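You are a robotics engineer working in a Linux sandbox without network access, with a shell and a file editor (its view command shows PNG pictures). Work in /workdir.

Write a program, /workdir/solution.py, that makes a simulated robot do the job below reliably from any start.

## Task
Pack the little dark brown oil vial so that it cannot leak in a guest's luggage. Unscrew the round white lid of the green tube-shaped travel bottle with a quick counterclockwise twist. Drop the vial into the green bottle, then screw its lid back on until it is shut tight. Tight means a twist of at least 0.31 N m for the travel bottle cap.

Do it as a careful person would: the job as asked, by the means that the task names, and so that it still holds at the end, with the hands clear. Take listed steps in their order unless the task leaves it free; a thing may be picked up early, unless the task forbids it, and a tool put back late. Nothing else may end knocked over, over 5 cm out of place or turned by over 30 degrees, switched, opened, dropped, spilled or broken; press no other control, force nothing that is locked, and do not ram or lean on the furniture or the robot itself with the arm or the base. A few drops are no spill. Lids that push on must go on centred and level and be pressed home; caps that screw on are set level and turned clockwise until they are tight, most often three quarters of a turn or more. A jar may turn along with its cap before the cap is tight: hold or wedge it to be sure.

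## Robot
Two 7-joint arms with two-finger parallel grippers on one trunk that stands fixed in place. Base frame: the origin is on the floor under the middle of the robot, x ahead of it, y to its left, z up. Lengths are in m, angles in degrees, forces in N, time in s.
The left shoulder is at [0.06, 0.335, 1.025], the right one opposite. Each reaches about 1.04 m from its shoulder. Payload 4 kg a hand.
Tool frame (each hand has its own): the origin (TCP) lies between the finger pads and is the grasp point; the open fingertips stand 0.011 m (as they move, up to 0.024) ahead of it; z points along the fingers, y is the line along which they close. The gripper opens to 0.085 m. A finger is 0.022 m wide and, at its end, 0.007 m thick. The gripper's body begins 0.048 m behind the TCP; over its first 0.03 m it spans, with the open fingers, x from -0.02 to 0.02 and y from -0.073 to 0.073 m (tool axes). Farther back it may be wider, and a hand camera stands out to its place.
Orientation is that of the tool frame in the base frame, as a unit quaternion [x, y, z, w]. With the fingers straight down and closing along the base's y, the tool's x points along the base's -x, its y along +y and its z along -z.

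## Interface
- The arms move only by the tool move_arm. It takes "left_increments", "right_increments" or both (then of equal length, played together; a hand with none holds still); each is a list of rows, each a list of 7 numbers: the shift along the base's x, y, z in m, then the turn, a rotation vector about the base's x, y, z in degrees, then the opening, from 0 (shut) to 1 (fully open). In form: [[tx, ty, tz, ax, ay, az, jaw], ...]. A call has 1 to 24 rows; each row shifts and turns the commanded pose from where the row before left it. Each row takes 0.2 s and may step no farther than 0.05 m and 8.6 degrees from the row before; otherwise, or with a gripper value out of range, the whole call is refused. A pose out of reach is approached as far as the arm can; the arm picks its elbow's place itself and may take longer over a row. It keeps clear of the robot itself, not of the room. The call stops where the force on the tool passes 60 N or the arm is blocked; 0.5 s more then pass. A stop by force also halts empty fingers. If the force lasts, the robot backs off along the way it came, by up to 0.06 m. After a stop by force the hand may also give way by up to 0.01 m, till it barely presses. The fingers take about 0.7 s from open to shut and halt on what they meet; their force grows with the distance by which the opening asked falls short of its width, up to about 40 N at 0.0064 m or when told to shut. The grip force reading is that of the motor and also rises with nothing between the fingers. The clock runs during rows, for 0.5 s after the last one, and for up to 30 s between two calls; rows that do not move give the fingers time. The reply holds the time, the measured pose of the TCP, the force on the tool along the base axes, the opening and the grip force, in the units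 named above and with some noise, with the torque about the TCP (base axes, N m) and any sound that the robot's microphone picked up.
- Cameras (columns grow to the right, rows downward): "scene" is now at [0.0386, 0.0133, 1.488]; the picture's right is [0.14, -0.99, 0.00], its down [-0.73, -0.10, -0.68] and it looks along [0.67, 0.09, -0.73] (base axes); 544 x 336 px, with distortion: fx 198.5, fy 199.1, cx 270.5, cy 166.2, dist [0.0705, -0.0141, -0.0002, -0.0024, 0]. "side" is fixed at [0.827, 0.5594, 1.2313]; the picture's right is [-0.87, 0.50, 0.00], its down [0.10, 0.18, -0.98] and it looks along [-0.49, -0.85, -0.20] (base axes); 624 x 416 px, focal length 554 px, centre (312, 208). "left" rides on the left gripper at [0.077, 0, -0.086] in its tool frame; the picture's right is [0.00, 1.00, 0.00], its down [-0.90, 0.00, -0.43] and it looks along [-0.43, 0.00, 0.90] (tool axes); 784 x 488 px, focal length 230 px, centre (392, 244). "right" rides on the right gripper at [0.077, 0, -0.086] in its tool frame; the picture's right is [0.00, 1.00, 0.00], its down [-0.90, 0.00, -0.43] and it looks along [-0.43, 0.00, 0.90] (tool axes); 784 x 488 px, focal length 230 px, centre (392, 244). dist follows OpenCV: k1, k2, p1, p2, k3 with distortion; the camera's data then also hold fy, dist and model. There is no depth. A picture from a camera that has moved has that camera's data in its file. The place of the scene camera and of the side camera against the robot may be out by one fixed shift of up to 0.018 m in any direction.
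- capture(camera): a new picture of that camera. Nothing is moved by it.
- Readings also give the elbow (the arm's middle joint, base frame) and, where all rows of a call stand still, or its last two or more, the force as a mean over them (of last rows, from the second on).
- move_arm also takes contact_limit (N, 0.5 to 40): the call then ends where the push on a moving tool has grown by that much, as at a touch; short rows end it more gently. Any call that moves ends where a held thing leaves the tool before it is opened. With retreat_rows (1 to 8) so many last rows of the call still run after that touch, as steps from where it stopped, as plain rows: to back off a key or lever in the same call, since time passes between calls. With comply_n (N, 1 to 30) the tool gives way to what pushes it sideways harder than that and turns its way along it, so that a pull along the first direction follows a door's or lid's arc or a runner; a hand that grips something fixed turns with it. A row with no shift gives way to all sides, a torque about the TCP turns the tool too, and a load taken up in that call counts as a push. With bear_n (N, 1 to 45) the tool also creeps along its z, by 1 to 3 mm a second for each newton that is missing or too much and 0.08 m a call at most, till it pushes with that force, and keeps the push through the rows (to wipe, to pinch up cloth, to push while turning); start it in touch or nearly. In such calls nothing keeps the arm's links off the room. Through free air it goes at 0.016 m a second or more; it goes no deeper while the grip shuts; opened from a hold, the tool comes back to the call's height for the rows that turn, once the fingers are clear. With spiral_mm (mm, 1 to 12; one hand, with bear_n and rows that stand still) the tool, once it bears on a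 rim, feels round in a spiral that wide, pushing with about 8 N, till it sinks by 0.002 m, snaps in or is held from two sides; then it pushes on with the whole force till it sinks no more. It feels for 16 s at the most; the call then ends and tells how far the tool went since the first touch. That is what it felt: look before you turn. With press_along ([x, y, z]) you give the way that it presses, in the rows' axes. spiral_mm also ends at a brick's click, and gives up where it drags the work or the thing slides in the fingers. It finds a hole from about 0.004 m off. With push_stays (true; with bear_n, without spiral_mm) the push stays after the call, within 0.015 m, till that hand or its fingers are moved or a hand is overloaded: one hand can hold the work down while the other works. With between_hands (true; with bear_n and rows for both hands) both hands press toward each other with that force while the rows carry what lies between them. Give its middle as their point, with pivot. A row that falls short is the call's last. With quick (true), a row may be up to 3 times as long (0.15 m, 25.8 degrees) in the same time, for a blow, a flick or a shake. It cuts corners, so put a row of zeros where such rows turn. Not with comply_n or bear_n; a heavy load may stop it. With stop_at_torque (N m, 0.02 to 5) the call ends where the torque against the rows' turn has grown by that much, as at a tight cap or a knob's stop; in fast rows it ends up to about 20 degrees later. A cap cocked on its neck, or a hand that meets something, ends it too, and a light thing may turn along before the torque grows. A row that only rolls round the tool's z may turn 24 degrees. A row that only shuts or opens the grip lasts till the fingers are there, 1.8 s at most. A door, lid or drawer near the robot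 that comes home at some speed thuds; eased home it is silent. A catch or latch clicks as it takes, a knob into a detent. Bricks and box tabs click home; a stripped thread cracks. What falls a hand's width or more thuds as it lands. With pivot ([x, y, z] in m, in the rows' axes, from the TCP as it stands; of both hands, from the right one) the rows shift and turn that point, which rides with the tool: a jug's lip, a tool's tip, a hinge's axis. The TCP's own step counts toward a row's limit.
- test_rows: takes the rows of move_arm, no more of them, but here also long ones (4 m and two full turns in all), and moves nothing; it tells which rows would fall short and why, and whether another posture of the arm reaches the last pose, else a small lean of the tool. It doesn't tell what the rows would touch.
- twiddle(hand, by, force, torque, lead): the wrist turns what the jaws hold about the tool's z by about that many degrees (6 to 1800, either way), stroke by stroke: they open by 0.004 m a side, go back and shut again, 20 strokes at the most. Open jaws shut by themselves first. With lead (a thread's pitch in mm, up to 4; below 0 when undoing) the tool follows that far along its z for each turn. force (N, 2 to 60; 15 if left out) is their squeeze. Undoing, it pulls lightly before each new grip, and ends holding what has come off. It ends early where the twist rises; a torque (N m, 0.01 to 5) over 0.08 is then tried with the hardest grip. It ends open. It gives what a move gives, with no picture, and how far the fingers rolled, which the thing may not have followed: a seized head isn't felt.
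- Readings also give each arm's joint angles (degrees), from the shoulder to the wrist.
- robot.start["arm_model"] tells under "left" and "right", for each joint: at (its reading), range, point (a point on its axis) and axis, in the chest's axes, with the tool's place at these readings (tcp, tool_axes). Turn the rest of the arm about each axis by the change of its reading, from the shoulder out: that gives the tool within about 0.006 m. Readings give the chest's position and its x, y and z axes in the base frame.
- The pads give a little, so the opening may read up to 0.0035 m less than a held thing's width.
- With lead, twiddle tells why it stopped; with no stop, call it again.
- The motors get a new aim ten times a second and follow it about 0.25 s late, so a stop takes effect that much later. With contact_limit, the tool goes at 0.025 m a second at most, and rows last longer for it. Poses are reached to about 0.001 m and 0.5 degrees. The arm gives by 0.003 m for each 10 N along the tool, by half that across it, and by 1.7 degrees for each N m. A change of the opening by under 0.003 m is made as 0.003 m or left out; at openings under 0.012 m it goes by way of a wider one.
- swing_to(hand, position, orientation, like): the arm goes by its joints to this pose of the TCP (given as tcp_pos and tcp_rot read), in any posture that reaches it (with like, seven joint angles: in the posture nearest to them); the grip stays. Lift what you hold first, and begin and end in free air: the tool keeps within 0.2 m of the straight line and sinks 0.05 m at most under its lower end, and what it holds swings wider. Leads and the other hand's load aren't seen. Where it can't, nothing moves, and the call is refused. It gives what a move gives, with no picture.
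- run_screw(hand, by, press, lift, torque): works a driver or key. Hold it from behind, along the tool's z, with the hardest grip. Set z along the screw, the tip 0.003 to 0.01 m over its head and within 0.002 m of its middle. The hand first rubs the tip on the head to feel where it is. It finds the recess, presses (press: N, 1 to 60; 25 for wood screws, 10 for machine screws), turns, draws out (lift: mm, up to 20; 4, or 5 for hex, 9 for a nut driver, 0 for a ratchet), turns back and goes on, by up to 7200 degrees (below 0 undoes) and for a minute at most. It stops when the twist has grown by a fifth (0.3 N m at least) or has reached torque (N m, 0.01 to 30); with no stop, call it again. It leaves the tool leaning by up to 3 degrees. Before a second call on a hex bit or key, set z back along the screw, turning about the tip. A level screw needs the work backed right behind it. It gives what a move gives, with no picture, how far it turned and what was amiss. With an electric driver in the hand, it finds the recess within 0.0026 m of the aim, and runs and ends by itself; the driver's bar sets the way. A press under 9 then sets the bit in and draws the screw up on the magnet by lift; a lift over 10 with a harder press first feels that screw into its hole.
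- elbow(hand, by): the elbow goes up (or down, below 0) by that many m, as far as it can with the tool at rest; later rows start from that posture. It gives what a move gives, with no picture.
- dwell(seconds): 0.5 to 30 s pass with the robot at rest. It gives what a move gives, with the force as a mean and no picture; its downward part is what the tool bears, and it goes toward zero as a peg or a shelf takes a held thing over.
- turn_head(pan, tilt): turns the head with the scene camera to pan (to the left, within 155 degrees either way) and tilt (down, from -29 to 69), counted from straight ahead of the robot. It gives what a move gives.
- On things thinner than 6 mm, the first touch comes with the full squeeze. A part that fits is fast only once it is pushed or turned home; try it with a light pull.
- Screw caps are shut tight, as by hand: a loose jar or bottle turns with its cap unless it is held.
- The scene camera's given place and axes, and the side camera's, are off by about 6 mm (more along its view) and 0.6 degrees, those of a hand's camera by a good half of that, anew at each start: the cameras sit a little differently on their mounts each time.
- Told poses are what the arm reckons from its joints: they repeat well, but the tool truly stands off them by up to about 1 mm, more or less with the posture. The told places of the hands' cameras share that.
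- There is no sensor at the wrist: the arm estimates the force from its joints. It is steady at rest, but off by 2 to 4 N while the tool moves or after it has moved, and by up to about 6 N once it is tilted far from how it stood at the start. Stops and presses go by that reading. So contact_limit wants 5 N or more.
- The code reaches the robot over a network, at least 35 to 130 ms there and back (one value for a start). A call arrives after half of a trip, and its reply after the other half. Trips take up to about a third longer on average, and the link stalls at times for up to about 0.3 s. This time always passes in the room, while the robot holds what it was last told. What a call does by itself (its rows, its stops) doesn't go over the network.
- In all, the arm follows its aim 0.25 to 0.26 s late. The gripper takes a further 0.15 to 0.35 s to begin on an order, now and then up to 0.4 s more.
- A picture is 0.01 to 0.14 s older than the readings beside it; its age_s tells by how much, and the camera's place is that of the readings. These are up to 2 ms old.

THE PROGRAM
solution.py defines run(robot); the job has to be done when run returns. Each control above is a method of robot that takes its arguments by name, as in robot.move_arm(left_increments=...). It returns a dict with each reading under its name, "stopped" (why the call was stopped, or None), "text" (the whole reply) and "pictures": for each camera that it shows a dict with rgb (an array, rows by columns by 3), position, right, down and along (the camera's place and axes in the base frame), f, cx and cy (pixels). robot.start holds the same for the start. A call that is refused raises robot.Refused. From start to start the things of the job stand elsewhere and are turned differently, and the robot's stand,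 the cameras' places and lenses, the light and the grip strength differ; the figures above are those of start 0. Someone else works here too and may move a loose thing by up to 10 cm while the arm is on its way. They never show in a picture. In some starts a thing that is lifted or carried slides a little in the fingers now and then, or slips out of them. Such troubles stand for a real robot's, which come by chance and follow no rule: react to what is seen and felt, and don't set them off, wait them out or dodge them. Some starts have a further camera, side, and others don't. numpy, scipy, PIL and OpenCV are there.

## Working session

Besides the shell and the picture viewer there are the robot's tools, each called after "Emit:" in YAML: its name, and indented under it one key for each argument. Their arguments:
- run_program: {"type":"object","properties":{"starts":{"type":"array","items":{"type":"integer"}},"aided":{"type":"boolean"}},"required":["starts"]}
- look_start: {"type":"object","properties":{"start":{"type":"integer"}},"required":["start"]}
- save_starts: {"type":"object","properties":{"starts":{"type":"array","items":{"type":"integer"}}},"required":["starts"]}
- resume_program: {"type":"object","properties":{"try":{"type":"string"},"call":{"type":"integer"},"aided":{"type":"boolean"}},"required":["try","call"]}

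Start 0 reads:
t: 0.0
left_tcp_pos: [0.4241, 0.1775, 1.1479]
left_tcp_rot: [0.0, 1.0, 0.0, 0.0]
left_ft_force: [0.0, 0.0, 0.0]
left_ft_torque: [0.0, 0.0, 0.0]
left_opening: 0.0853
left_grip_force: 0.2
left_joint angles: [3.1, 12.8, -26.0, 74.5, 5.6, 93.9, 151.9]
left_elbow: [0.151, 0.331, 1.4359]
right_tcp_pos: [0.3926, -0.2401, 1.1485]
right_tcp_rot: [0.0, 1.0, 0.0, 0.001]
right_ft_force: [0.0, 0.0, 0.0]
right_ft_torque: [0.0, 0.0, 0.0]
right_opening: 0.0853
right_grip_force: 0.1
right_joint angles: [127.9, -26.2, 79.1, 85.1, 26.2, 99.1, 134.4]
right_elbow: [0.1789, -0.466, 1.4049]
chest position: [0.0001, 0.0001, 1.0249]
chest axes: [[1.0, 0.0004, 0.0], [-0.0004, 1.0, 0.0], [0.0, 0.0, 1.0]]
head pan, tilt: [8.0, 47.3]
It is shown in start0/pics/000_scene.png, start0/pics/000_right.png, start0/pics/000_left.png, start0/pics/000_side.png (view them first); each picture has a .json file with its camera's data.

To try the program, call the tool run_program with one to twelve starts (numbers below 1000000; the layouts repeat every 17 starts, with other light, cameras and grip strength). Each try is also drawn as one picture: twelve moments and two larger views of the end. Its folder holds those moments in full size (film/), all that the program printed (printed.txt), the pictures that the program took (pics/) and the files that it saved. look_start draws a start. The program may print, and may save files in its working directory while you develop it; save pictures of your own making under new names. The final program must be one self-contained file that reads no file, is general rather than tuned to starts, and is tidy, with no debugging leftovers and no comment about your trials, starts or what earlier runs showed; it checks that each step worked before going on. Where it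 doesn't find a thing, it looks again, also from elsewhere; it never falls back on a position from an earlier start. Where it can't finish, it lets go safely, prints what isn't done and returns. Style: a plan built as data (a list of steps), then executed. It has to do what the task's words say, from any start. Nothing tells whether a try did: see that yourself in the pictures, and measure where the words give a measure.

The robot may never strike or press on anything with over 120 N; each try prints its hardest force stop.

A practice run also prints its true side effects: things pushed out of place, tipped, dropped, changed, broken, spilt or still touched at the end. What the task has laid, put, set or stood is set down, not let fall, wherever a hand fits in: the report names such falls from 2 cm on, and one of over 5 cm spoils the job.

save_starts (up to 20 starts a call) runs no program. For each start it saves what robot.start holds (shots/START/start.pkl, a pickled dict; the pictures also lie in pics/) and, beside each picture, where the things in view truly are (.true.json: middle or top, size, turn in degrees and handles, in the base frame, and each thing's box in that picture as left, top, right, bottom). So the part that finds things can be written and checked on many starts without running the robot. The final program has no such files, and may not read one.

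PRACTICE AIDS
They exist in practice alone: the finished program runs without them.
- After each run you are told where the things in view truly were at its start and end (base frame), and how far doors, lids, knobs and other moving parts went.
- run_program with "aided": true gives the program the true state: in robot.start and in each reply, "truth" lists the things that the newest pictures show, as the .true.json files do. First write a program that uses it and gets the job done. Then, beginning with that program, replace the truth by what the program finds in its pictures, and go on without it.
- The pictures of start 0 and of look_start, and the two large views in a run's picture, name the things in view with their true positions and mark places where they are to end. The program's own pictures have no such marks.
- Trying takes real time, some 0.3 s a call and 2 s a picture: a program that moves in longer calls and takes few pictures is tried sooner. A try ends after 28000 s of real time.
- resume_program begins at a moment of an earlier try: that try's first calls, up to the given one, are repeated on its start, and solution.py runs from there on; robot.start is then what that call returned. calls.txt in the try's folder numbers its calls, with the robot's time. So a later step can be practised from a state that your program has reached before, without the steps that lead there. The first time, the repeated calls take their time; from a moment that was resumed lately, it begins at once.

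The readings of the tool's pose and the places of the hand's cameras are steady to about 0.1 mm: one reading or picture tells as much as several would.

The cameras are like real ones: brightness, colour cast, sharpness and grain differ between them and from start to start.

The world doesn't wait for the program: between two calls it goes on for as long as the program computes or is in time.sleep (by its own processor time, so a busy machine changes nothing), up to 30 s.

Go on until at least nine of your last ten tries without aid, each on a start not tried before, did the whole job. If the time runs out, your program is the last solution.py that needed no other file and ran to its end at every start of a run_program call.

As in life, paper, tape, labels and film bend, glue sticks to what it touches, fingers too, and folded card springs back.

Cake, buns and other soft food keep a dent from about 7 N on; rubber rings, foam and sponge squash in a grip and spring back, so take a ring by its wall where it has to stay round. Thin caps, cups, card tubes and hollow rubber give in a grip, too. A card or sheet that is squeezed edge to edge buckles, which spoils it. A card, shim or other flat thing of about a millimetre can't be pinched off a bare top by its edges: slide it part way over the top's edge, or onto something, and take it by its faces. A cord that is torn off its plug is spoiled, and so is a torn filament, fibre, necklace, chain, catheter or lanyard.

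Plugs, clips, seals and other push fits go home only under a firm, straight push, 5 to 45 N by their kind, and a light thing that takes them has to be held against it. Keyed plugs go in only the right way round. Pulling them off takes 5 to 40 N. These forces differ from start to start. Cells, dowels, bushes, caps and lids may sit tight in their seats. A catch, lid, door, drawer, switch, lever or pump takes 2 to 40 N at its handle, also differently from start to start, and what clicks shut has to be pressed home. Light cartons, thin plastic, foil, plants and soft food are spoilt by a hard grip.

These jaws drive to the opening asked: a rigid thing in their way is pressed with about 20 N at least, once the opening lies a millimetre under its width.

```bash
cd /workdir; ls -laR . | head -50; cat start0/pics/*.json; nproc; python3 -V; pip list 2>/dev/null
```

```text
.:
total 16
drwxr-xr-x  4 agent agent 4096 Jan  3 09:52 .
drwxr-xr-x 22 root  root  4096 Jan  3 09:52 ..
drwxr-xr-x  2 agent agent 4096 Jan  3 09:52 pics
drwxr-xr-x  3 agent agent 4096 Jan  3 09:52 start0

./pics:
total 8
drwxr-xr-x 2 agent agent 4096 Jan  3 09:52 .
drwxr-xr-x 4 agent agent 4096 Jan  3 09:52 ..

./start0:
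total 12
drwxr-xr-x 3 agent agent 4096 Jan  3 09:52 .
drwxr-xr-x 4 agent agent 4096 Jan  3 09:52 ..
drwxr-xr-x 2 agent agent 4096 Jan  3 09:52 pics

./start0/pics:
total 1756
drwxr-xr-x 2 agent agent   4096 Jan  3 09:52 .
drwxr-xr-x 3 agent agent   4096 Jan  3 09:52 ..
-rw-r--r-- 1 agent agent    194 Jan  1  1970 000_left.json
-rw-r--r-- 1 agent agent 623721 Jan  1  1970 000_left.png
-rw-r--r-- 1 agent agent    198 Jan  1  1970 000_right.json
-rw-r--r-- 1 agent agent 506455 Jan  1  1970 000_right.png
-rw-r--r-- 1 agent agent    276 Jan  1  1970 000_scene.json
-rw-r--r-- 1 agent agent 265574 Jan  1  1970 000_scene.png
-rw-r--r-- 1 agent agent    197 Jan  1  1970 000_side.json
-rw-r--r-- 1 agent agent 370294 Jan  1  1970 000_side.png
{"position": [0.347, 0.1782, 1.234], "right": [-0.0005, 1.0, -0.0013], "down": [0.9032, 0.001, 0.4291], "along": [0.4291, -0.0009, -0.9032], "f": 230.2, "cx": 392.0, "cy": 244.0, "age_s": 0.121}{"position": [0.3142, -0.2409, 1.2328], "right": [-0.0003, 1.0, -0.0006], "down": [0.9024, 0.0005, 0.4309], "along": [0.4309, -0.0003, -0.9024], "f": 230.2, "cx": 392.0, "cy": 244.0, "age_s": 0.115}{"position": [0.0386, 0.0133, 1.488], "right": [0.1391, -0.9903, 0.0], "down": [-0.7279, -0.1022, -0.6781], "along": [0.6715, 0.0943, -0.735], "f": 198.5, "cx": 270.5, "cy": 166.2, "fy": 199.1, "dist": [0.0705, -0.0141, -0.0002, -0.0024, 0], "model": "radial", "age_s": 0.131}{"position": [0.827, 0.5594, 1.2313], "right": [-0.8664, 0.4993, 0.0], "down": [0.1013, 0.1758, -0.9792], "along": [-0.4889, -0.8484, -0.2029], "f": 553.5, "cx": 312.0, "cy": 208.0, "age_s": 0.121}2
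Python 3.13.15
```

View /workdir/start0/pics/000_scene.png

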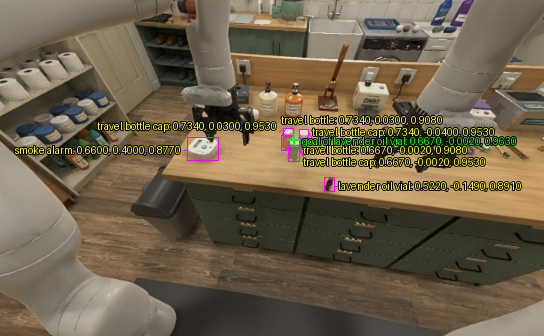

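View /workdir/start0/pics/000_right.png

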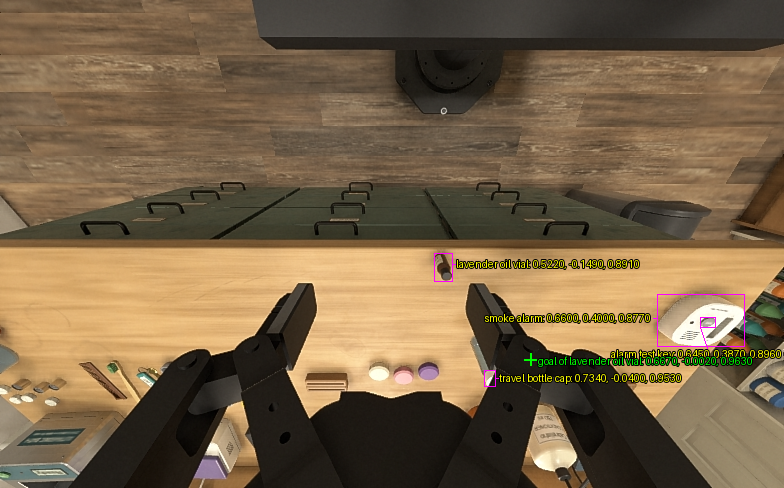

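View /workdir/start0/pics/000_left.png

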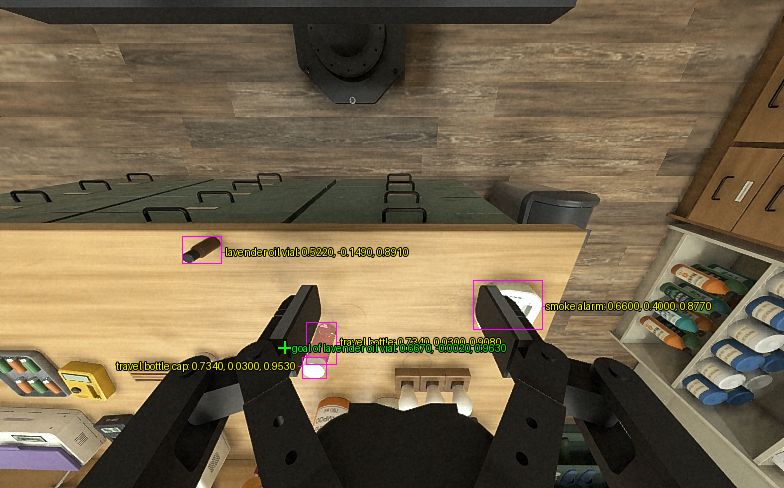

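View /workdir/start0/pics/000_side.png

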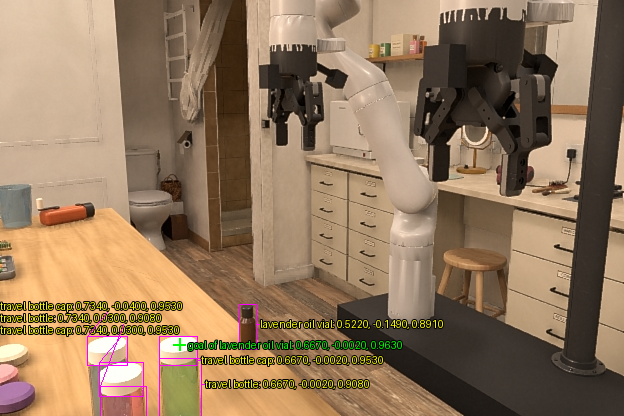

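Emit:
save_starts:
  starts: [0,1,2,3,4,5,6,7,8,9,10,11,12,13,14,15,16]

```text
shots/0: start.pkl, pics/000_scene.true.json, pics/000_right.true.json, pics/000_left.true.json, pics/000_side.true.json
shots/1: start.pkl, pics/000_scene.true.json, pics/000_right.true.json, pics/000_left.true.json, pics/000_side.true.json
shots/2: start.pkl, pics/000_scene.true.json, pics/000_right.true.json, pics/000_left.true.json, pics/000_side.true.json
shots/3: start.pkl, pics/000_scene.true.json, pics/000_right.true.json, pics/000_left.true.json, pics/000_side.true.json
shots/4: start.pkl, pics/000_scene.true.json, pics/000_right.true.json, pics/000_left.true.json, pics/000_side.true.json
shots/5: start.pkl, pics/000_scene.true.json, pics/000_right.true.json, pics/000_left.true.json, pics/000_side.true.json
shots/6: start.pkl, pics/000_scene.true.json, pics/000_right.true.json, pics/000_left.true.json, pics/000_side.true.json
shots/7: start.pkl, pics/000_scene.true.json, pics/000_right.true.json, pics/000_left.true.json, pics/000_side.true.json
shots/8: start.pkl, pics/000_scene.true.json, pics/000_right.true.json, pics/000_left.true.json, pics/000_side.true.json
shots/9: start.pkl, pics/000_scene.true.json, pics/000_right.true.json, pics/000_left.true.json, pics/000_side.true.json
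shots/10: start.pkl, pics/000_scene.true.json, pics/000_right.true.json, pics/000_left.true.json, pics/000_side.true.json
shots/11: start.pkl, pics/000_scene.true.json, pics/000_right.true.json, pics/000_left.true.json, pics/000_side.true.json
shots/12: start.pkl, pics/000_scene.true.json, pics/000_right.true.json, pics/000_left.true.json, pics/000_side.true.json
shots/13: start.pkl, pics/000_scene.true.json, pics/000_right.true.json, pics/000_left.true.json, pics/000_side.true.json
shots/14: start.pkl, pics/000_scene.true.json, pics/000_right.true.json, pics/000_left.true.json, pics/000_side.true.json
shots/15: start.pkl, pics/000_scene.true.json, pics/000_right.true.json, pics/000_left.true.json, pics/000_side.true.json
shots/16: start.pkl, pics/000_scene.true.json, pics/000_right.true.json, pics/000_left.true.json, pics/000_side.true.json
```

```bash
cd /workdir; ls shots/0 shots/0/pics; cat shots/0/pics/000_scene.true.json; echo; python3 -c "
import pickle,numpy as np
s=pickle.load(open('shots/0/start.pkl','rb'))
for k,v in s.items():
    if k=='pictures':
        for c,p in v.items(): print(c,{a:(b if a!='rgb' else b.shape) for a,b in p.items()})
    else: print(k,repr(v))
"; python3 -c "import cv2,scipy,numpy,PIL;print(cv2.__version__,scipy.__version__,numpy.__version__,PIL.__version__)"
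```

```text
shots/0:
pics
start.pkl

shots/0/pics:
000_left.json
000_left.png
000_left.true.json
000_right.json
000_right.png
000_right.true.json
000_scene.json
000_scene.png
000_scene.true.json
000_side.json
000_side.png
000_side.true.json
{"time_s": 0.0, "things": [{"name": "travel bottle", "centre": [0.667, -0.002, 0.908], "size": [0.042, 0.042, 0.097], "yaw": -36.0, "tilt": 0, "foot_top_z": [0.86, 0.957], "box": [288, 145, 299, 161]}, {"name": "lavender oil vial", "centre": [0.522, -0.149, 0.891], "size": [0.024, 0.024, 0.062], "yaw": -8.0, "tilt": 0, "foot_top_z": [0.86, 0.922], "box": [324, 177, 334, 191]}, {"name": "travel bottle cap", "centre": [0.667, -0.002, 0.953], "size": [0.041, 0.04, 0.014], "yaw": -36.0, "tilt": 0, "foot_top_z": [0.946, 0.96], "box": [289, 139, 299, 147]}, {"name": "travel bottle cap", "centre": [0.734, 0.03, 0.953], "size": [0.041, 0.04, 0.014], "yaw": 90.0, "tilt": 0, "foot_top_z": [0.946, 0.96], "box": [283, 128, 293, 136]}, {"name": "alarm test key", "centre": [0.645, 0.387, 0.896], "handles": [[0.645, 0.387, 0.899]], "moves": "slides", "axis": [0.0, 0.0, -1.0], "now": -0.0, "shut_open": [0.0, 0.003]}, {"name": "travel bottle", "centre": [0.734, 0.03, 0.908], "size": [0.042, 0.042, 0.097], "yaw": 90.0, "tilt": 0, "foot_top_z": [0.86, 0.957], "box": [281, 135, 293, 150]}, {"name": "smoke alarm", "centre": [0.66, 0.4, 0.877], "size": [0.11, 0.11, 0.034], "yaw": -100.0, "tilt": 0, "foot_top_z": [0.86, 0.894], "box": [187, 137, 218, 160]}, {"name": "travel bottle cap", "centre": [0.734, -0.04, 0.953], "size": [0.041, 0.04, 0.014], "yaw": 90.0, "tilt": 0, "foot_top_z": [0.946, 0.96], "box": [299, 129, 308, 138]}]}
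stopped None
text 't: 0.0\nleft_tcp_pos: [0.4241, 0.1775, 1.1479]\nleft_tcp_rot: [0.0, 1.0, 0.0, 0.0]\nleft_ft_force: [0.0, 0.0, 0.0]\nleft_ft_torque: [0.0, 0.0, 0.0]\nleft_opening: 0.0853\nleft_grip_force: 0.2\nleft_joint angles: [3.1, 12.8, -26.0, 74.5, 5.6, 93.9, 151.9]\nleft_elbow: [0.151, 0.331, 1.4359]\nright_tcp_pos: [0.3926, -0.2401, 1.1485]\nright_tcp_rot: [0.0, 1.0, 0.0, 0.001]\nright_ft_force: [0.0, 0.0, 0.0]\nright_ft_torque: [0.0, 0.0, 0.0]\nright_opening: 0.0853\nright_grip_force: 0.1\nright_joint angles: [127.9, -26.2, 79.1, 85.1, 26.2, 99.1, 134.4]\nright_elbow: [0.1789, -0.466, 1.4049]\nchest position: [0.0001, 0.0001, 1.0249]\nchest axes: [[1.0, 0.0004, 0.0], [-0.0004, 1.0, 0.0], [0.0, 0.0, 1.0]]\nhead pan, tilt: [8.0, 47.3]'
t 0.0
left_tcp_pos [0.4241, 0.1775, 1.1479]
left_tcp_rot [0.0, 1.0, 0.0, 0.0]
left_ft_force [0.0, 0.0, 0.0]
left_ft_torque [0.0, 0.0, 0.0]
left_opening 0.0853
left_grip_force 0.2
left_joint angles [3.1, 12.8, -26.0, 74.5, 5.6, 93.9, 151.9]
left_elbow [0.151, 0.331, 1.4359]
right_tcp_pos [0.3926, -0.2401, 1.1485]
right_tcp_rot [0.0, 1.0, 0.0, 0.001]
right_ft_force [0.0, 0.0, 0.0]
right_ft_torque [0.0, 0.0, 0.0]
right_opening 0.0853
right_grip_force 0.1
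right_joint angles [127.9, -26.2, 79.1, 85.1, 26.2, 99.1, 134.4]
right_elbow [0.1789, -0.466, 1.4049]
chest position [0.0001, 0.0001, 1.0249]
chest axes [[1.0, 0.0004, 0.0], [-0.0004, 1.0, 0.0], [0.0, 0.0, 1.0]]
head pan, tilt [8.0, 47.3]
scene {'position': array([0.0386, 0.0133, 1.488 ]), 'right': array([ 0.1391, -0.9903,  0.    ]), 'down': array([-0.7279, -0.1022, -0.6781]), 'along': array([ 0.6715,  0.0943, -0.735 ]), 'f': 198.5, 'cx': 270.5, 'cy': 166.2, 'fy': 199.1, 'dist': array([ 0.0705, -0.0141, -0.0002, -0.0024,  0.    ]), 'model': 'radial', 'age_s': 0.131, 'rgb': (336, 544, 3)}
right {'position': array([ 0.3142, -0.2409,  1.2328]), 'right': array([-3.e-04,  1.e+00, -6.e-04]), 'down': array([9.024e-01, 5.000e-04, 4.309e-01]), 'along': array([ 4.309e-01, -3.000e-04, -9.024e-01]), 'f': 230.2, 'cx': 392.0, 'cy': 244.0, 'age_s': 0.115, 'rgb': (488, 784, 3)}
left {'position': array([0.347 , 0.1782, 1.234 ]), 'right': array([-5.0e-04,  1.0e+00, -1.3e-03]), 'down': array([0.9032, 0.001 , 0.4291]), 'along': array([ 4.291e-01, -9.000e-04, -9.032e-01]), 'f': 230.2, 'cx': 392.0, 'cy': 244.0, 'age_s': 0.121, 'rgb': (488, 784, 3)}
side {'position': array([0.827 , 0.5594, 1.2313]), 'right': array([-0.8664,  0.4993,  0.    ]), 'down': array([ 0.1013,  0.1758, -0.9792]), 'along': array([-0.4889, -0.8484, -0.2029]), 'f': 553.5, 'cx': 312.0, 'cy': 208.0, 'age_s': 0.121, 'rgb': (416, 624, 3)}
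arm_model {'left': {'at': [3.12, 12.83, -25.98, 74.55, 5.58, 93.85, 151.85], 'range': [[-175.0, 175.0], [-126.0, 126.0], [-175.0, 175.0], [2.0, 145.0], [-175.0, 175.0], [-117.0, 117.0], [-175.0, 175.0]], 'point': [[0.06, 0.33, -0.1284], [0.0603, 0.3354, 0.0], [0.1073, 0.3392, 0.2051], [0.1509, 0.3311, 0.4109], [0.3313, 0.2274, 0.4255], [0.4244, 0.1774, 0.4327], [0.4243, 0.1771, 0.2652]], 'axis': [[0.0, 0.0, -1.0], [0.0543, 0.9985, 0.0], [0.2218, -0.0121, 0.975], [0.4754, 0.8744, -0.0973], [0.8797, -0.4708, 0.0673], [0.4718, 0.8817, -0.0004], [-0.0001, -0.0004, -1.0]], 'slides': [False, False, False, False, False, False, False], 'tcp': [0.4243, 0.1771, 0.1231], 'tool_axes': [[-1.0, 0.0001, 0.0001], [0.0001, 1.0, -0.0004], [-0.0001, -0.0004, -1.0]]}, 'right': {'at': [127.9, -26.24, 79.07, 85.13, 26.16, 99.09, 134.41], 'range': [[-175.0, 175.0], [-126.0, 126.0], [-175.0, 175.0], [2.0, 145.0], [-175.0, 175.0], [-117.0, 117.0], [-175.0, 175.0]], 'point': [[0.06, -0.33, -0.1284], [0.0642, -0.3267, 0.0], [0.1264, -0.3962, 0.1887], [0.1792, -0.4659, 0.3802], [0.3188, -0.3153, 0.4162], [0.3919, -0.2405, 0.4331], [0.3921, -0.2403, 0.2657]], 'axis': [[0.0, 0.0, 1.0], [-0.7891, -0.6142, 0.0], [-0.2716, 0.349, -0.8969], [-0.6905, 0.5785, 0.4342], [-0.691, -0.705, -0.1596], [-0.714, 0.7001, -0.0012], [-0.0021, -0.0004, 1.0]], 'slides': [False, False, False, False, False, False, False], 'tcp': [0.3924, -0.2402, 0.1236], 'tool_axes': [[-1.0, 0.0004, -0.0021], [0.0004, 1.0, 0.0004], [0.0021, 0.0004, -1.0]]}}
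4.12.0 1.16.1 2.3.5 12.3.0
```

```bash
cd /workdir; cat > summ.py <<'E'
import pickle,json,glob,sys,numpy as np
for i in map(int,sys.argv[1:]):
    s=pickle.load(open(f'shots/{i}/start.pkl','rb'))
    print('==',i,list(s['pictures']),'L',s['left_tcp_pos'],s['left_tcp_rot'],'R',s['right_tcp_pos'],s['right_tcp_rot'],s['head pan, tilt'],s['chest position'])
    print('   J',s['left_joint angles'],s['right_joint angles'])
    for c,p in s['pictures'].items(): print('     ',c,p['rgb'].shape,p['f'],p['position'],p.get('dist'),p.get('model'))
    seen={}
    for f in glob.glob(f'shots/{i}/pics/*.true.json'):
        for t in json.load(open(f))['things']:
            seen[(t['name'],tuple(t['centre']))]=t
    for k,t in sorted(seen.items()):
        print('   ',k,t.get('size'),t.get('yaw'),t.get('tilt'),t.get('foot_top_z'))
E
python3 summ.py $(seq 0 16)
```

```text
== 0 ['scene', 'right', 'left', 'side'] L [0.4241, 0.1775, 1.1479] [0.0, 1.0, 0.0, 0.0] R [0.3926, -0.2401, 1.1485] [0.0, 1.0, 0.0, 0.001] [8.0, 47.3] [0.0001, 0.0001, 1.0249]
   J [3.1, 12.8, -26.0, 74.5, 5.6, 93.9, 151.9] [127.9, -26.2, 79.1, 85.1, 26.2, 99.1, 134.4]
      scene (336, 544, 3) 198.5 [0.0386 0.0133 1.488 ] [ 0.0705 -0.0141 -0.0002 -0.0024  0.    ] radial
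      right (488, 784, 3) 230.2 [ 0.3142 -0.2409  1.2328] None None
      left (488, 784, 3) 230.2 [0.347  0.1782 1.234 ] None None
      side (416, 624, 3) 553.5 [0.827  0.5594 1.2313] None None
    ('alarm test key', (0.645, 0.387, 0.896)) None None None None
    ('lavender oil vial', (0.522, -0.149, 0.891)) [0.024, 0.024, 0.062] -8.0 0 [0.86, 0.922]
    ('smoke alarm', (0.66, 0.4, 0.877)) [0.11, 0.11, 0.034] -100.0 0 [0.86, 0.894]
    ('travel bottle', (0.667, -0.002, 0.908)) [0.042, 0.042, 0.097] -36.0 0 [0.86, 0.957]
    ('travel bottle', (0.734, 0.03, 0.908)) [0.042, 0.042, 0.097] 90.0 0 [0.86, 0.957]
    ('travel bottle cap', (0.667, -0.002, 0.953)) [0.041, 0.04, 0.014] -36.0 0 [0.946, 0.96]
    ('travel bottle cap', (0.734, -0.04, 0.953)) [0.041, 0.04, 0.014] 90.0 0 [0.946, 0.96]
    ('travel bottle cap', (0.734, 0.03, 0.953)) [0.041, 0.04, 0.014] 90.0 0 [0.946, 0.96]
== 1 ['scene', 'right', 'left', 'side'] L [0.3638, 0.092, 1.1478] [0.001, 1.0, 0.0, 0.0] R [0.3471, -0.1444, 1.1783] [0.0, 1.0, 0.0, 0.0] [-25.1, 38.8] [0.0, 0.0, 1.0247]
   J [34.6, 10.0, -4.2, 76.7, 0.7, 93.3, 141.5] [33.0, 4.1, 0.4, 78.0, -0.1, 97.9, 147.4]
      scene (336, 544, 3) 213.6 [ 0.0385 -0.0443  1.5029] [ 0.0705 -0.0141 -0.0002 -0.0024  0.    ] radial
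      right (488, 784, 3) 230.2 [ 0.2687 -0.1453  1.2629] None None
      left (488, 784, 3) 230.2 [0.2868 0.093  1.2339] None None
      side (416, 624, 3) 571.5 [ 1.0022 -0.8589  1.3946] None None
    ('lavender oil vial', (0.651, -0.076, 0.891)) [0.024, 0.024, 0.062] 175.0 0 [0.86, 0.922]
    ('travel bottle', (0.626, -0.023, 0.908)) [0.042, 0.042, 0.097] -169.0 0 [0.86, 0.957]
    ('travel bottle cap', (0.626, -0.023, 0.953)) [0.041, 0.04, 0.014] -169.0 0 [0.946, 0.96]
    ('travel bottle cap', (0.749, 0.03, 0.953)) [0.041, 0.04, 0.014] 90.0 0 [0.946, 0.96]
== 2 ['scene', 'right', 'left', 'side'] L [0.3345, 0.1729, 1.1784] [-0.003, 1.0, -0.001, 0.002] R [0.3448, -0.1485, 1.175] [-0.002, 1.0, 0.001, 0.0] [-9.8, 38.5] [-0.0001, -0.0001, 1.0248]
   J [22.3, 0.8, -7.4, 81.5, 0.1, 97.6, 150.0] [31.8, 3.6, -0.5, 79.2, -0.1, 97.3, 148.0]
      scene (336, 544, 3) 220.1 [ 0.0471 -0.0177  1.5035] [ 0.0705 -0.0141 -0.0002 -0.0024  0.    ] radial
      right (488, 784, 3) 230.2 [ 0.267  -0.1495  1.2597] None None
      left (488, 784, 3) 230.2 [0.2573 0.173  1.2641] None None
      side (416, 624, 3) 517.0 [0.9026 0.5489 1.2097] None None
    ('lavender oil vial', (0.57, -0.164, 0.891)) [0.024, 0.024, 0.062] 88.0 0 [0.86, 0.922]
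    ('travel bottle', (0.669, 0.055, 0.908)) [0.042, 0.042, 0.097] -155.0 0 [0.86, 0.957]
    ('travel bottle cap', (0.669, 0.055, 0.953)) [0.041, 0.04, 0.014] -155.0 0 [0.946, 0.96]
== 3 ['scene', 'right', 'left', 'side'] L [0.3642, 0.0941, 1.198] [0.0, 1.0, 0.0, 0.0] R [0.3076, -0.216, 1.2327] [-0.001, 1.0, 0.0, 0.0] [-17.4, 49.0] [0.0, 0.0, 1.0247]
   J [28.6, 11.3, -12.2, 66.1, 2.4, 102.8, 140.0] [103.0, -12.9, 58.8, 76.9, 11.7, 109.5, 139.2]
      scene (336, 544, 3) 196.1 [ 0.0333 -0.028   1.4853] [ 0.0705 -0.0141 -0.0002 -0.0024  0.    ] radial
      right (488, 784, 3) 230.2 [ 0.2298 -0.217   1.3172] None None
      left (488, 784, 3) 230.2 [0.2871 0.0951 1.284 ] None None
      side (416, 624, 3) 561.3 [ 0.1123 -0.6435  1.1829] None None
    ('lavender oil vial', (0.514, -0.182, 0.891)) [0.024, 0.024, 0.062] 9.0 0 [0.86, 0.922]
    ('travel bottle', (0.56, -0.024, 0.908)) [0.042, 0.042, 0.097] 74.0 0 [0.86, 0.957]
    ('travel bottle cap', (0.56, -0.024, 0.953)) [0.041, 0.04, 0.014] 74.0 0 [0.946, 0.96]
    ('travel bottle cap', (0.697, -0.02, 0.953)) [0.041, 0.04, 0.014] 90.0 0 [0.946, 0.96]
== 4 ['scene', 'right', 'left', 'side'] L [0.3465, 0.3029, 1.1877] [-0.002, 1.0, 0.0, 0.001] R [0.459, -0.0296, 1.1479] [0.0, 1.0, 0.0, 0.0] [-8.9, 46.3] [-0.0001, 0.0, 1.0246]
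   J [-63.7, 28.6, -113.5, 82.1, 27.6, 108.0, 136.4] [33.2, 27.2, -7.3, 52.4, 3.4, 100.6, 141.0]
      scene (336, 544, 3) 235.2 [ 0.0396 -0.0149  1.4898] [ 0.0705 -0.0141 -0.0002 -0.0024  0.    ] radial
      right (488, 784, 3) 230.2 [ 0.381  -0.0303  1.2327] None None
      left (488, 784, 3) 230.2 [0.2694 0.3038 1.2738] None None
      side (416, 624, 3) 560.2 [1.1027 0.4086 1.2785] None None
    ('alarm test key', (0.645, 0.437, 0.896)) None None None None
    ('lavender oil vial', (0.634, -0.039, 0.891)) [0.024, 0.024, 0.062] -51.0 0 [0.86, 0.922]
    ('travel bottle', (0.586, 0.228, 0.908)) [0.042, 0.042, 0.097] -170.0 0 [0.86, 0.957]
    ('travel bottle cap', (0.586, 0.228, 0.953)) [0.041, 0.04, 0.014] -170.0 0 [0.946, 0.96]
== 5 ['scene', 'right', 'left', 'side'] L [0.4295, 0.162, 1.148] [0.0, 1.0, 0.0, 0.0] R [0.4144, -0.1999, 1.1488] [0.0, 1.0, 0.0, 0.001] [4.7, 29.6] [0.0002, -0.0001, 1.0248]
   J [2.5, 15.1, -30.5, 72.4, 7.6, 94.6, 148.4] [-20.4, 14.7, -54.6, 76.9, 12.1, 94.3, 147.7]
      scene (336, 544, 3) 212.8 [0.055  0.0092 1.5204] [ 0.0705 -0.0141 -0.0002 -0.0024  0.    ] radial
      right (488, 784, 3) 230.2 [ 0.3362 -0.2005  1.2333] None None
      left (488, 784, 3) 230.2 [0.3524 0.1629 1.2341] None None
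      side (416, 624, 3) 570.9 [0.6879 0.649  1.2836] None None
    ('alarm test key', (0.645, 0.437, 0.896)) None None None None
    ('lavender oil vial', (0.669, -0.167, 0.891)) [0.024, 0.024, 0.062] 44.0 0 [0.86, 0.922]
    ('travel bottle', (0.78, 0.06, 0.908)) [0.042, 0.042, 0.097] 9.0 0 [0.86, 0.957]
    ('travel bottle cap', (0.78, 0.06, 0.953)) [0.041, 0.04, 0.014] 9.0 0 [0.946, 0.96]
== 6 ['scene', 'right', 'left', 'side'] L [0.3367, 0.1675, 1.1919] [0.0, 1.0, 0.0, 0.0] R [0.3417, -0.1571, 1.181] [0.0, 1.0, 0.0, 0.0] [4.3, 53.9] [-0.0001, -0.0, 1.0248]
   J [28.2, 1.6, -2.1, 78.1, 0.0, 100.2, 149.7] [31.2, 2.7, -0.1, 79.1, 0.0, 98.3, 148.7]
      scene (336, 544, 3) 238.1 [0.031  0.0066 1.4775] [ 0.0705 -0.0141 -0.0002 -0.0024  0.    ] radial
      right (488, 784, 3) 230.2 [ 0.2638 -0.158   1.2658] None None
      left (488, 784, 3) 230.2 [0.2595 0.168  1.2778] None None
      side (416, 624, 3) 503.9 [ 0.8544 -0.4868  1.2498] None None
    ('lavender oil vial', (0.576, -0.039, 0.891)) [0.024, 0.024, 0.062] 174.0 0 [0.86, 0.922]
    ('travel bottle', (0.563, 0.022, 0.908)) [0.042, 0.042, 0.097] -136.0 0 [0.86, 0.957]
    ('travel bottle cap', (0.563, 0.022, 0.953)) [0.041, 0.04, 0.014] -136.0 0 [0.946, 0.96]
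== 7 ['scene', 'right', 'left', 'side'] L [0.3422, 0.1557, 1.2249] [0.0, 1.0, 0.0, 0.0] R [0.3487, -0.1404, 1.192] [0.0, 1.0, 0.0, -0.001] [4.0, 32.6] [-0.0001, -0.0002, 1.0247]
   J [30.1, 4.2, -1.5, 69.2, 0.1, 106.6, 148.4] [32.7, 5.0, -0.4, 74.4, 0.0, 100.7, 146.9]
      scene (336, 544, 3) 257.1 [0.0531 0.0077 1.5146] [ 0.0705 -0.0141 -0.0002 -0.0024  0.    ] radial
      right (488, 784, 3) 230.2 [ 0.2707 -0.1414  1.2768] None None
      left (488, 784, 3) 230.2 [0.2652 0.1564 1.3104] None None
      side (416, 624, 3) 483.5 [ 1.0902 -0.3989  1.2917] None None
    ('lavender oil vial', (0.714, -0.12, 0.891)) [0.024, 0.024, 0.062] 173.0 0 [0.86, 0.922]
    ('travel bottle', (0.673, 0.142, 0.908)) [0.042, 0.042, 0.097] 12.0 0 [0.86, 0.957]
    ('travel bottle cap', (0.673, 0.142, 0.953)) [0.041, 0.04, 0.014] 12.0 0 [0.946, 0.96]
== 8 ['scene', 'right', 'left', 'side'] L [0.3667, 0.0818, 1.1719] [-0.001, 1.0, 0.0, -0.001] R [0.3735, -0.2678, 1.1967] [0.0, 1.0, -0.001, 0.0] [-7.0, 35.7] [-0.0001, -0.0, 1.0248]
   J [36.5, 11.6, -3.0, 70.3, 0.6, 98.1, 140.6] [108.1, -10.0, 83.9, 79.0, 10.2, 101.9, 157.8]
      scene (336, 544, 3) 275.2 [ 0.0503 -0.0131  1.5087] [ 0.0705 -0.0141 -0.0002 -0.0024  0.    ] radial
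      right (488, 784, 3) 230.2 [ 0.2953 -0.2684  1.2812] None None
      left (488, 784, 3) 230.2 [0.29   0.0824 1.2577] None None
      side (416, 624, 3) 518.9 [ 1.0109 -0.5282  1.3242] None None
    ('lavender oil vial', (0.608, -0.249, 0.891)) [0.024, 0.024, 0.062] -23.0 0 [0.86, 0.922]
    ('travel bottle', (0.677, -0.063, 0.908)) [0.042, 0.042, 0.097] -34.0 0 [0.86, 0.957]
    ('travel bottle cap', (0.677, -0.063, 0.953)) [0.041, 0.04, 0.014] -34.0 0 [0.946, 0.96]
== 9 ['scene', 'right', 'left', 'side'] L [0.3851, 0.252, 1.1727] [-0.001, 1.0, -0.001, 0.001] R [0.3592, -0.1131, 1.1483] [0.001, 1.0, 0.0, 0.001] [18.6, 60.2] [0.0001, -0.0, 1.025]
   J [-45.5, 11.0, -72.3, 78.8, 10.5, 97.6, 155.0] [35.3, 7.5, -0.5, 79.6, 0.1, 92.8, 144.1]
      scene (336, 544, 3) 215.9 [0.0182 0.0249 1.4684] [ 0.0705 -0.0141 -0.0002 -0.0024  0.    ] radial
      right (488, 784, 3) 230.2 [ 0.2811 -0.114   1.2329] None None
      left (488, 784, 3) 230.2 [0.3078 0.2527 1.2586] None None
      side (416, 624, 3) 571.5 [ 1.1463 -0.69    1.2557] None None
    ('alarm test key', (0.595, 0.387, 0.896)) None None None None
    ('lavender oil vial', (0.505, -0.13, 0.891)) [0.024, 0.024, 0.062] -51.0 0 [0.86, 0.922]
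    ('smoke alarm', (0.61, 0.4, 0.877)) [0.11, 0.11, 0.034] -100.0 0 [0.86, 0.894]
    ('travel bottle', (0.531, 0.127, 0.908)) [0.042, 0.042, 0.097] 60.0 0 [0.86, 0.957]
    ('travel bottle cap', (0.531, 0.127, 0.953)) [0.041, 0.04, 0.014] 60.0 0 [0.946, 0.96]
== 10 ['scene', 'right', 'left', 'side'] L [0.3737, 0.2687, 1.181] [-0.001, 1.0, 0.001, 0.0] R [0.369, -0.0714, 1.1477] [0.0, 1.0, 0.0, 0.0] [5.9, 43.0] [0.0, 0.0001, 1.0248]
   J [113.7, -18.7, 76.9, 82.2, 18.6, 101.6, 146.3] [37.7, 12.4, -2.7, 73.8, 0.6, 93.9, 139.7]
      scene (336, 544, 3) 236.0 [0.0438 0.0104 1.4954] [ 0.0705 -0.0141 -0.0002 -0.0024  0.    ] radial
      right (488, 784, 3) 230.2 [ 0.2909 -0.0723  1.2323] None None
      left (488, 784, 3) 230.2 [0.2967 0.269  1.2669] None None
      side (416, 624, 3) 571.5 [ 1.0546 -0.6786  1.462 ] None None
    ('alarm test key', (0.645, 0.386, 0.896)) None None None None
    ('lavender oil vial', (0.538, -0.086, 0.891)) [0.024, 0.024, 0.062] 167.0 0 [0.86, 0.922]
    ('smoke alarm', (0.66, 0.4, 0.877)) [0.11, 0.11, 0.034] -100.0 0 [0.86, 0.894]
    ('travel bottle', (0.538, 0.119, 0.908)) [0.042, 0.042, 0.097] 35.0 0 [0.86, 0.957]
    ('travel bottle cap', (0.538, 0.119, 0.953)) [0.041, 0.04, 0.014] 35.0 0 [0.946, 0.96]
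    ('travel bottle cap', (0.76, -0.04, 0.953)) [0.041, 0.04, 0.014] 90.0 0 [0.946, 0.96]
    ('travel bottle cap', (0.76, 0.03, 0.953)) [0.041, 0.04, 0.014] 90.0 0 [0.946, 0.96]
== 11 ['scene', 'right', 'left', 'side'] L [0.4084, 0.2118, 1.1484] [0.0, 1.0, 0.0, 0.001] R [0.3583, -0.1141, 1.1482] [0.0, 1.0, 0.0, 0.0] [22.4, 53.6] [-0.0001, -0.0002, 1.0249]
   J [-18.3, 11.4, -46.6, 78.7, 8.3, 93.3, 152.7] [32.3, 7.5, -4.1, 79.6, 0.5, 92.8, 143.7]
      scene (336, 544, 3) 241.5 [0.025  0.0334 1.478 ] [ 0.0705 -0.0141 -0.0002 -0.0024  0.    ] radial
      right (488, 784, 3) 230.2 [ 0.2805 -0.1147  1.2326] None None
      left (488, 784, 3) 230.2 [0.3314 0.2129 1.234 ] None None
      side (416, 624, 3) 497.4 [ 0.9436 -0.3755  1.3122] None None
    ('alarm test key', (0.645, 0.436, 0.896)) None None None None
    ('lavender oil vial', (0.585, -0.065, 0.891)) [0.024, 0.024, 0.062] -124.0 0 [0.86, 0.922]
    ('smoke alarm', (0.66, 0.45, 0.877)) [0.11, 0.11, 0.034] -100.0 0 [0.86, 0.894]
    ('travel bottle', (0.56, 0.052, 0.908)) [0.042, 0.042, 0.097] -157.0 0 [0.86, 0.957]
    ('travel bottle', (0.752, 0.08, 0.908)) [0.042, 0.042, 0.097] 90.0 0 [0.86, 0.957]
    ('travel bottle cap', (0.56, 0.052, 0.953)) [0.041, 0.04, 0.014] -157.0 0 [0.946, 0.96]
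    ('travel bottle cap', (0.752, 0.01, 0.953)) [0.041, 0.04, 0.014] 90.0 0 [0.946, 0.96]
    ('travel bottle cap', (0.752, 0.08, 0.953)) [0.041, 0.04, 0.014] 90.0 0 [0.946, 0.96]
== 12 ['scene', 'right', 'left', 'side'] L [0.3645, 0.0899, 1.1486] [0.0, 1.0, -0.001, 0.0] R [0.3249, -0.1906, 1.2112] [0.0, 1.0, 0.0, 0.001] [3.1, 52.1] [-0.0001, -0.0001, 1.0248]
   J [36.0, 10.2, -2.5, 76.3, 0.4, 93.5, 141.6] [37.1, -1.1, 9.3, 77.3, 0.2, 103.8, 152.3]
      scene (336, 544, 3) 241.5 [0.0335 0.0048 1.4803] [ 0.0705 -0.0141 -0.0002 -0.0024  0.    ] radial
      right (488, 784, 3) 230.2 [ 0.2464 -0.1916  1.2954] None None
      left (488, 784, 3) 230.2 [0.2877 0.091  1.2346] None None
      side (416, 624, 3) 498.5 [ 0.6521 -0.7392  1.3658] None None
    ('alarm test key', (0.645, 0.336, 0.896)) None None None None
    ('lavender oil vial', (0.535, -0.282, 0.891)) [0.024, 0.024, 0.062] -44.0 0 [0.86, 0.922]
    ('travel bottle', (0.674, -0.008, 0.908)) [0.042, 0.042, 0.097] 134.0 0 [0.86, 0.957]
    ('travel bottle cap', (0.674, -0.008, 0.953)) [0.041, 0.04, 0.014] 134.0 0 [0.946, 0.96]
== 13 ['scene', 'right', 'left', 'side'] L [0.3639, 0.0973, 1.1483] [-0.002, 1.0, 0.0, 0.001] R [0.3923, -0.2396, 1.1702] [-0.001, 1.0, 0.0, 0.0] [2.8, 49.0] [0.0, 0.0001, 1.0249]
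   J [33.6, 9.5, -4.5, 77.3, 0.8, 93.2, 141.8] [-43.9, 19.6, -84.9, 77.6, 19.8, 99.9, 142.9]
      scene (336, 544, 3) 223.9 [0.0375 0.0046 1.4853] [ 0.0705 -0.0141 -0.0002 -0.0024  0.    ] radial
      right (488, 784, 3) 230.2 [ 0.3142 -0.2406  1.2549] None None
      left (488, 784, 3) 230.2 [0.2867 0.0981 1.2339] None None
      side (416, 624, 3) 507.4 [0.896  0.3657 1.1968] None None
    ('alarm test key', (0.595, 0.387, 0.896)) None None None None
    ('lavender oil vial', (0.508, -0.117, 0.891)) [0.024, 0.024, 0.062] -162.0 0 [0.86, 0.922]
    ('travel bottle', (0.519, 0.002, 0.908)) [0.042, 0.042, 0.097] -25.0 0 [0.86, 0.957]
    ('travel bottle', (0.703, -0.04, 0.908)) [0.042, 0.042, 0.097] 90.0 0 [0.86, 0.957]
    ('travel bottle', (0.703, 0.03, 0.908)) [0.042, 0.042, 0.097] 90.0 0 [0.86, 0.957]
    ('travel bottle cap', (0.519, 0.002, 0.953)) [0.041, 0.04, 0.014] -25.0 0 [0.946, 0.96]
    ('travel bottle cap', (0.703, -0.04, 0.953)) [0.041, 0.04, 0.014] 90.0 0 [0.946, 0.96]
    ('travel bottle cap', (0.703, 0.03, 0.953)) [0.041, 0.04, 0.014] 90.0 0 [0.946, 0.96]
== 14 ['scene', 'right', 'left', 'side'] L [0.3659, 0.0873, 1.1733] [0.0, 1.0, 0.001, 0.0] R [0.3895, -0.2449, 1.1481] [-0.001, 1.0, 0.001, 0.001] [4.8, 53.2] [0.0001, -0.0001, 1.0248]
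   J [37.2, 10.9, -1.5, 70.9, 0.4, 98.2, 141.4] [-47.0, 25.4, -94.8, 82.7, 25.6, 98.5, 135.9]
      scene (336, 544, 3) 201.9 [0.0318 0.0073 1.4785] [ 0.0705 -0.0141 -0.0002 -0.0024  0.    ] radial
      right (488, 784, 3) 230.2 [ 0.3111 -0.2457  1.2327] None None
      left (488, 784, 3) 230.2 [0.2886 0.0881 1.2592] None None
      side (416, 624, 3) 507.0 [ 0.7422 -0.7702  1.2316] None None
    ('lavender oil vial', (0.71, -0.245, 0.891)) [0.024, 0.024, 0.062] -76.0 0 [0.86, 0.922]
    ('travel bottle', (0.704, 0.01, 0.908)) [0.042, 0.042, 0.097] -100.0 0 [0.86, 0.957]
    ('travel bottle cap', (0.704, 0.01, 0.953)) [0.041, 0.04, 0.014] -100.0 0 [0.946, 0.96]
== 15 ['scene', 'right', 'left', 'side'] L [0.3653, 0.0897, 1.1481] [0.0, 1.0, 0.0, 0.0] R [0.4057, -0.2175, 1.1484] [0.0, 1.0, -0.001, 0.001] [-11.0, 48.8] [-0.0001, 0.0001, 1.0248]
   J [38.3, 10.2, 0.4, 76.4, -0.1, 93.4, 142.1] [-32.0, 15.9, -67.7, 79.1, 14.9, 94.5, 146.3]
      scene (336, 544, 3) 239.4 [ 0.036  -0.0178  1.4856] [ 0.0705 -0.0141 -0.0002 -0.0024  0.    ] radial
      right (488, 784, 3) 230.2 [ 0.3275 -0.2181  1.2328] None None
      left (488, 784, 3) 230.2 [0.2883 0.0905 1.2341] None None
      side (416, 624, 3) 558.5 [1.0255 0.412  1.1879] None None
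    ('lavender oil vial', (0.66, -0.213, 0.891)) [0.024, 0.024, 0.062] -64.0 0 [0.86, 0.922]
    ('travel bottle', (0.628, -0.017, 0.908)) [0.042, 0.042, 0.097] 48.0 0 [0.86, 0.957]
    ('travel bottle cap', (0.628, -0.017, 0.953)) [0.041, 0.04, 0.014] 48.0 0 [0.946, 0.96]
== 16 ['scene', 'right', 'left', 'side'] L [0.354, 0.1268, 1.2141] [0.0, 1.0, 0.0, 0.0] R [0.3515, -0.1343, 1.1917] [0.0, 1.0, 0.0, 0.0] [-24.3, 37.2] [-0.0001, -0.0, 1.0249]
   J [30.6, 7.5, -4.7, 67.6, 0.6, 105.0, 144.9] [33.5, 5.7, -0.2, 73.7, 0.0, 100.5, 146.3]
      scene (336, 544, 3) 202.7 [ 0.0404 -0.0436  1.5059] [ 0.0705 -0.0141 -0.0002 -0.0024  0.    ] radial
      right (488, 784, 3) 230.2 [ 0.2736 -0.135   1.2761] None None
      left (488, 784, 3) 230.2 [0.2768 0.128  1.2997] None None
      side (416, 624, 3) 569.4 [0.7943 0.5473 1.297 ] None None
    ('lavender oil vial', (0.534, -0.151, 0.891)) [0.024, 0.024, 0.062] 47.0 0 [0.86, 0.922]
    ('travel bottle', (0.636, 0.01, 0.908)) [0.042, 0.042, 0.097] -34.0 0 [0.86, 0.957]
    ('travel bottle cap', (0.636, 0.01, 0.953)) [0.041, 0.04, 0.014] -34.0 0 [0.946, 0.96]
```

```bash
cd /workdir; mkdir -p v; cat > mont.py <<'E'
import pickle,numpy as np,cv2
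def mont(ims,cols,size):
    ims=[cv2.resize(i,size,interpolation=cv2.INTER_AREA if i.shape[1]>size[0] else cv2.INTER_CUBIC) for i in ims]
    while len(ims)%cols: ims.append(np.zeros_like(ims[0]))
    return np.vstack([np.hstack(ims[i:i+cols]) for i in range(0,len(ims),cols)])
if __name__=='__main__':
    ims=[]
    for i in range(17):
        s=pickle.load(open(f'shots/{i}/start.pkl','rb'))
        im=s['pictures']['scene']['rgb'][:,:,::-1].copy()
        cv2.putText(im,str(i),(5,25),0,0.9,(0,255,255),2)
        ims.append(im)
    cv2.imwrite('v/m0.png',mont(ims[:9],3,(640,400)))
    cv2.imwrite('v/m1.png',mont(ims[9:],3,(640,400)))
E
python3 mont.py
```

```text
(no output)
```

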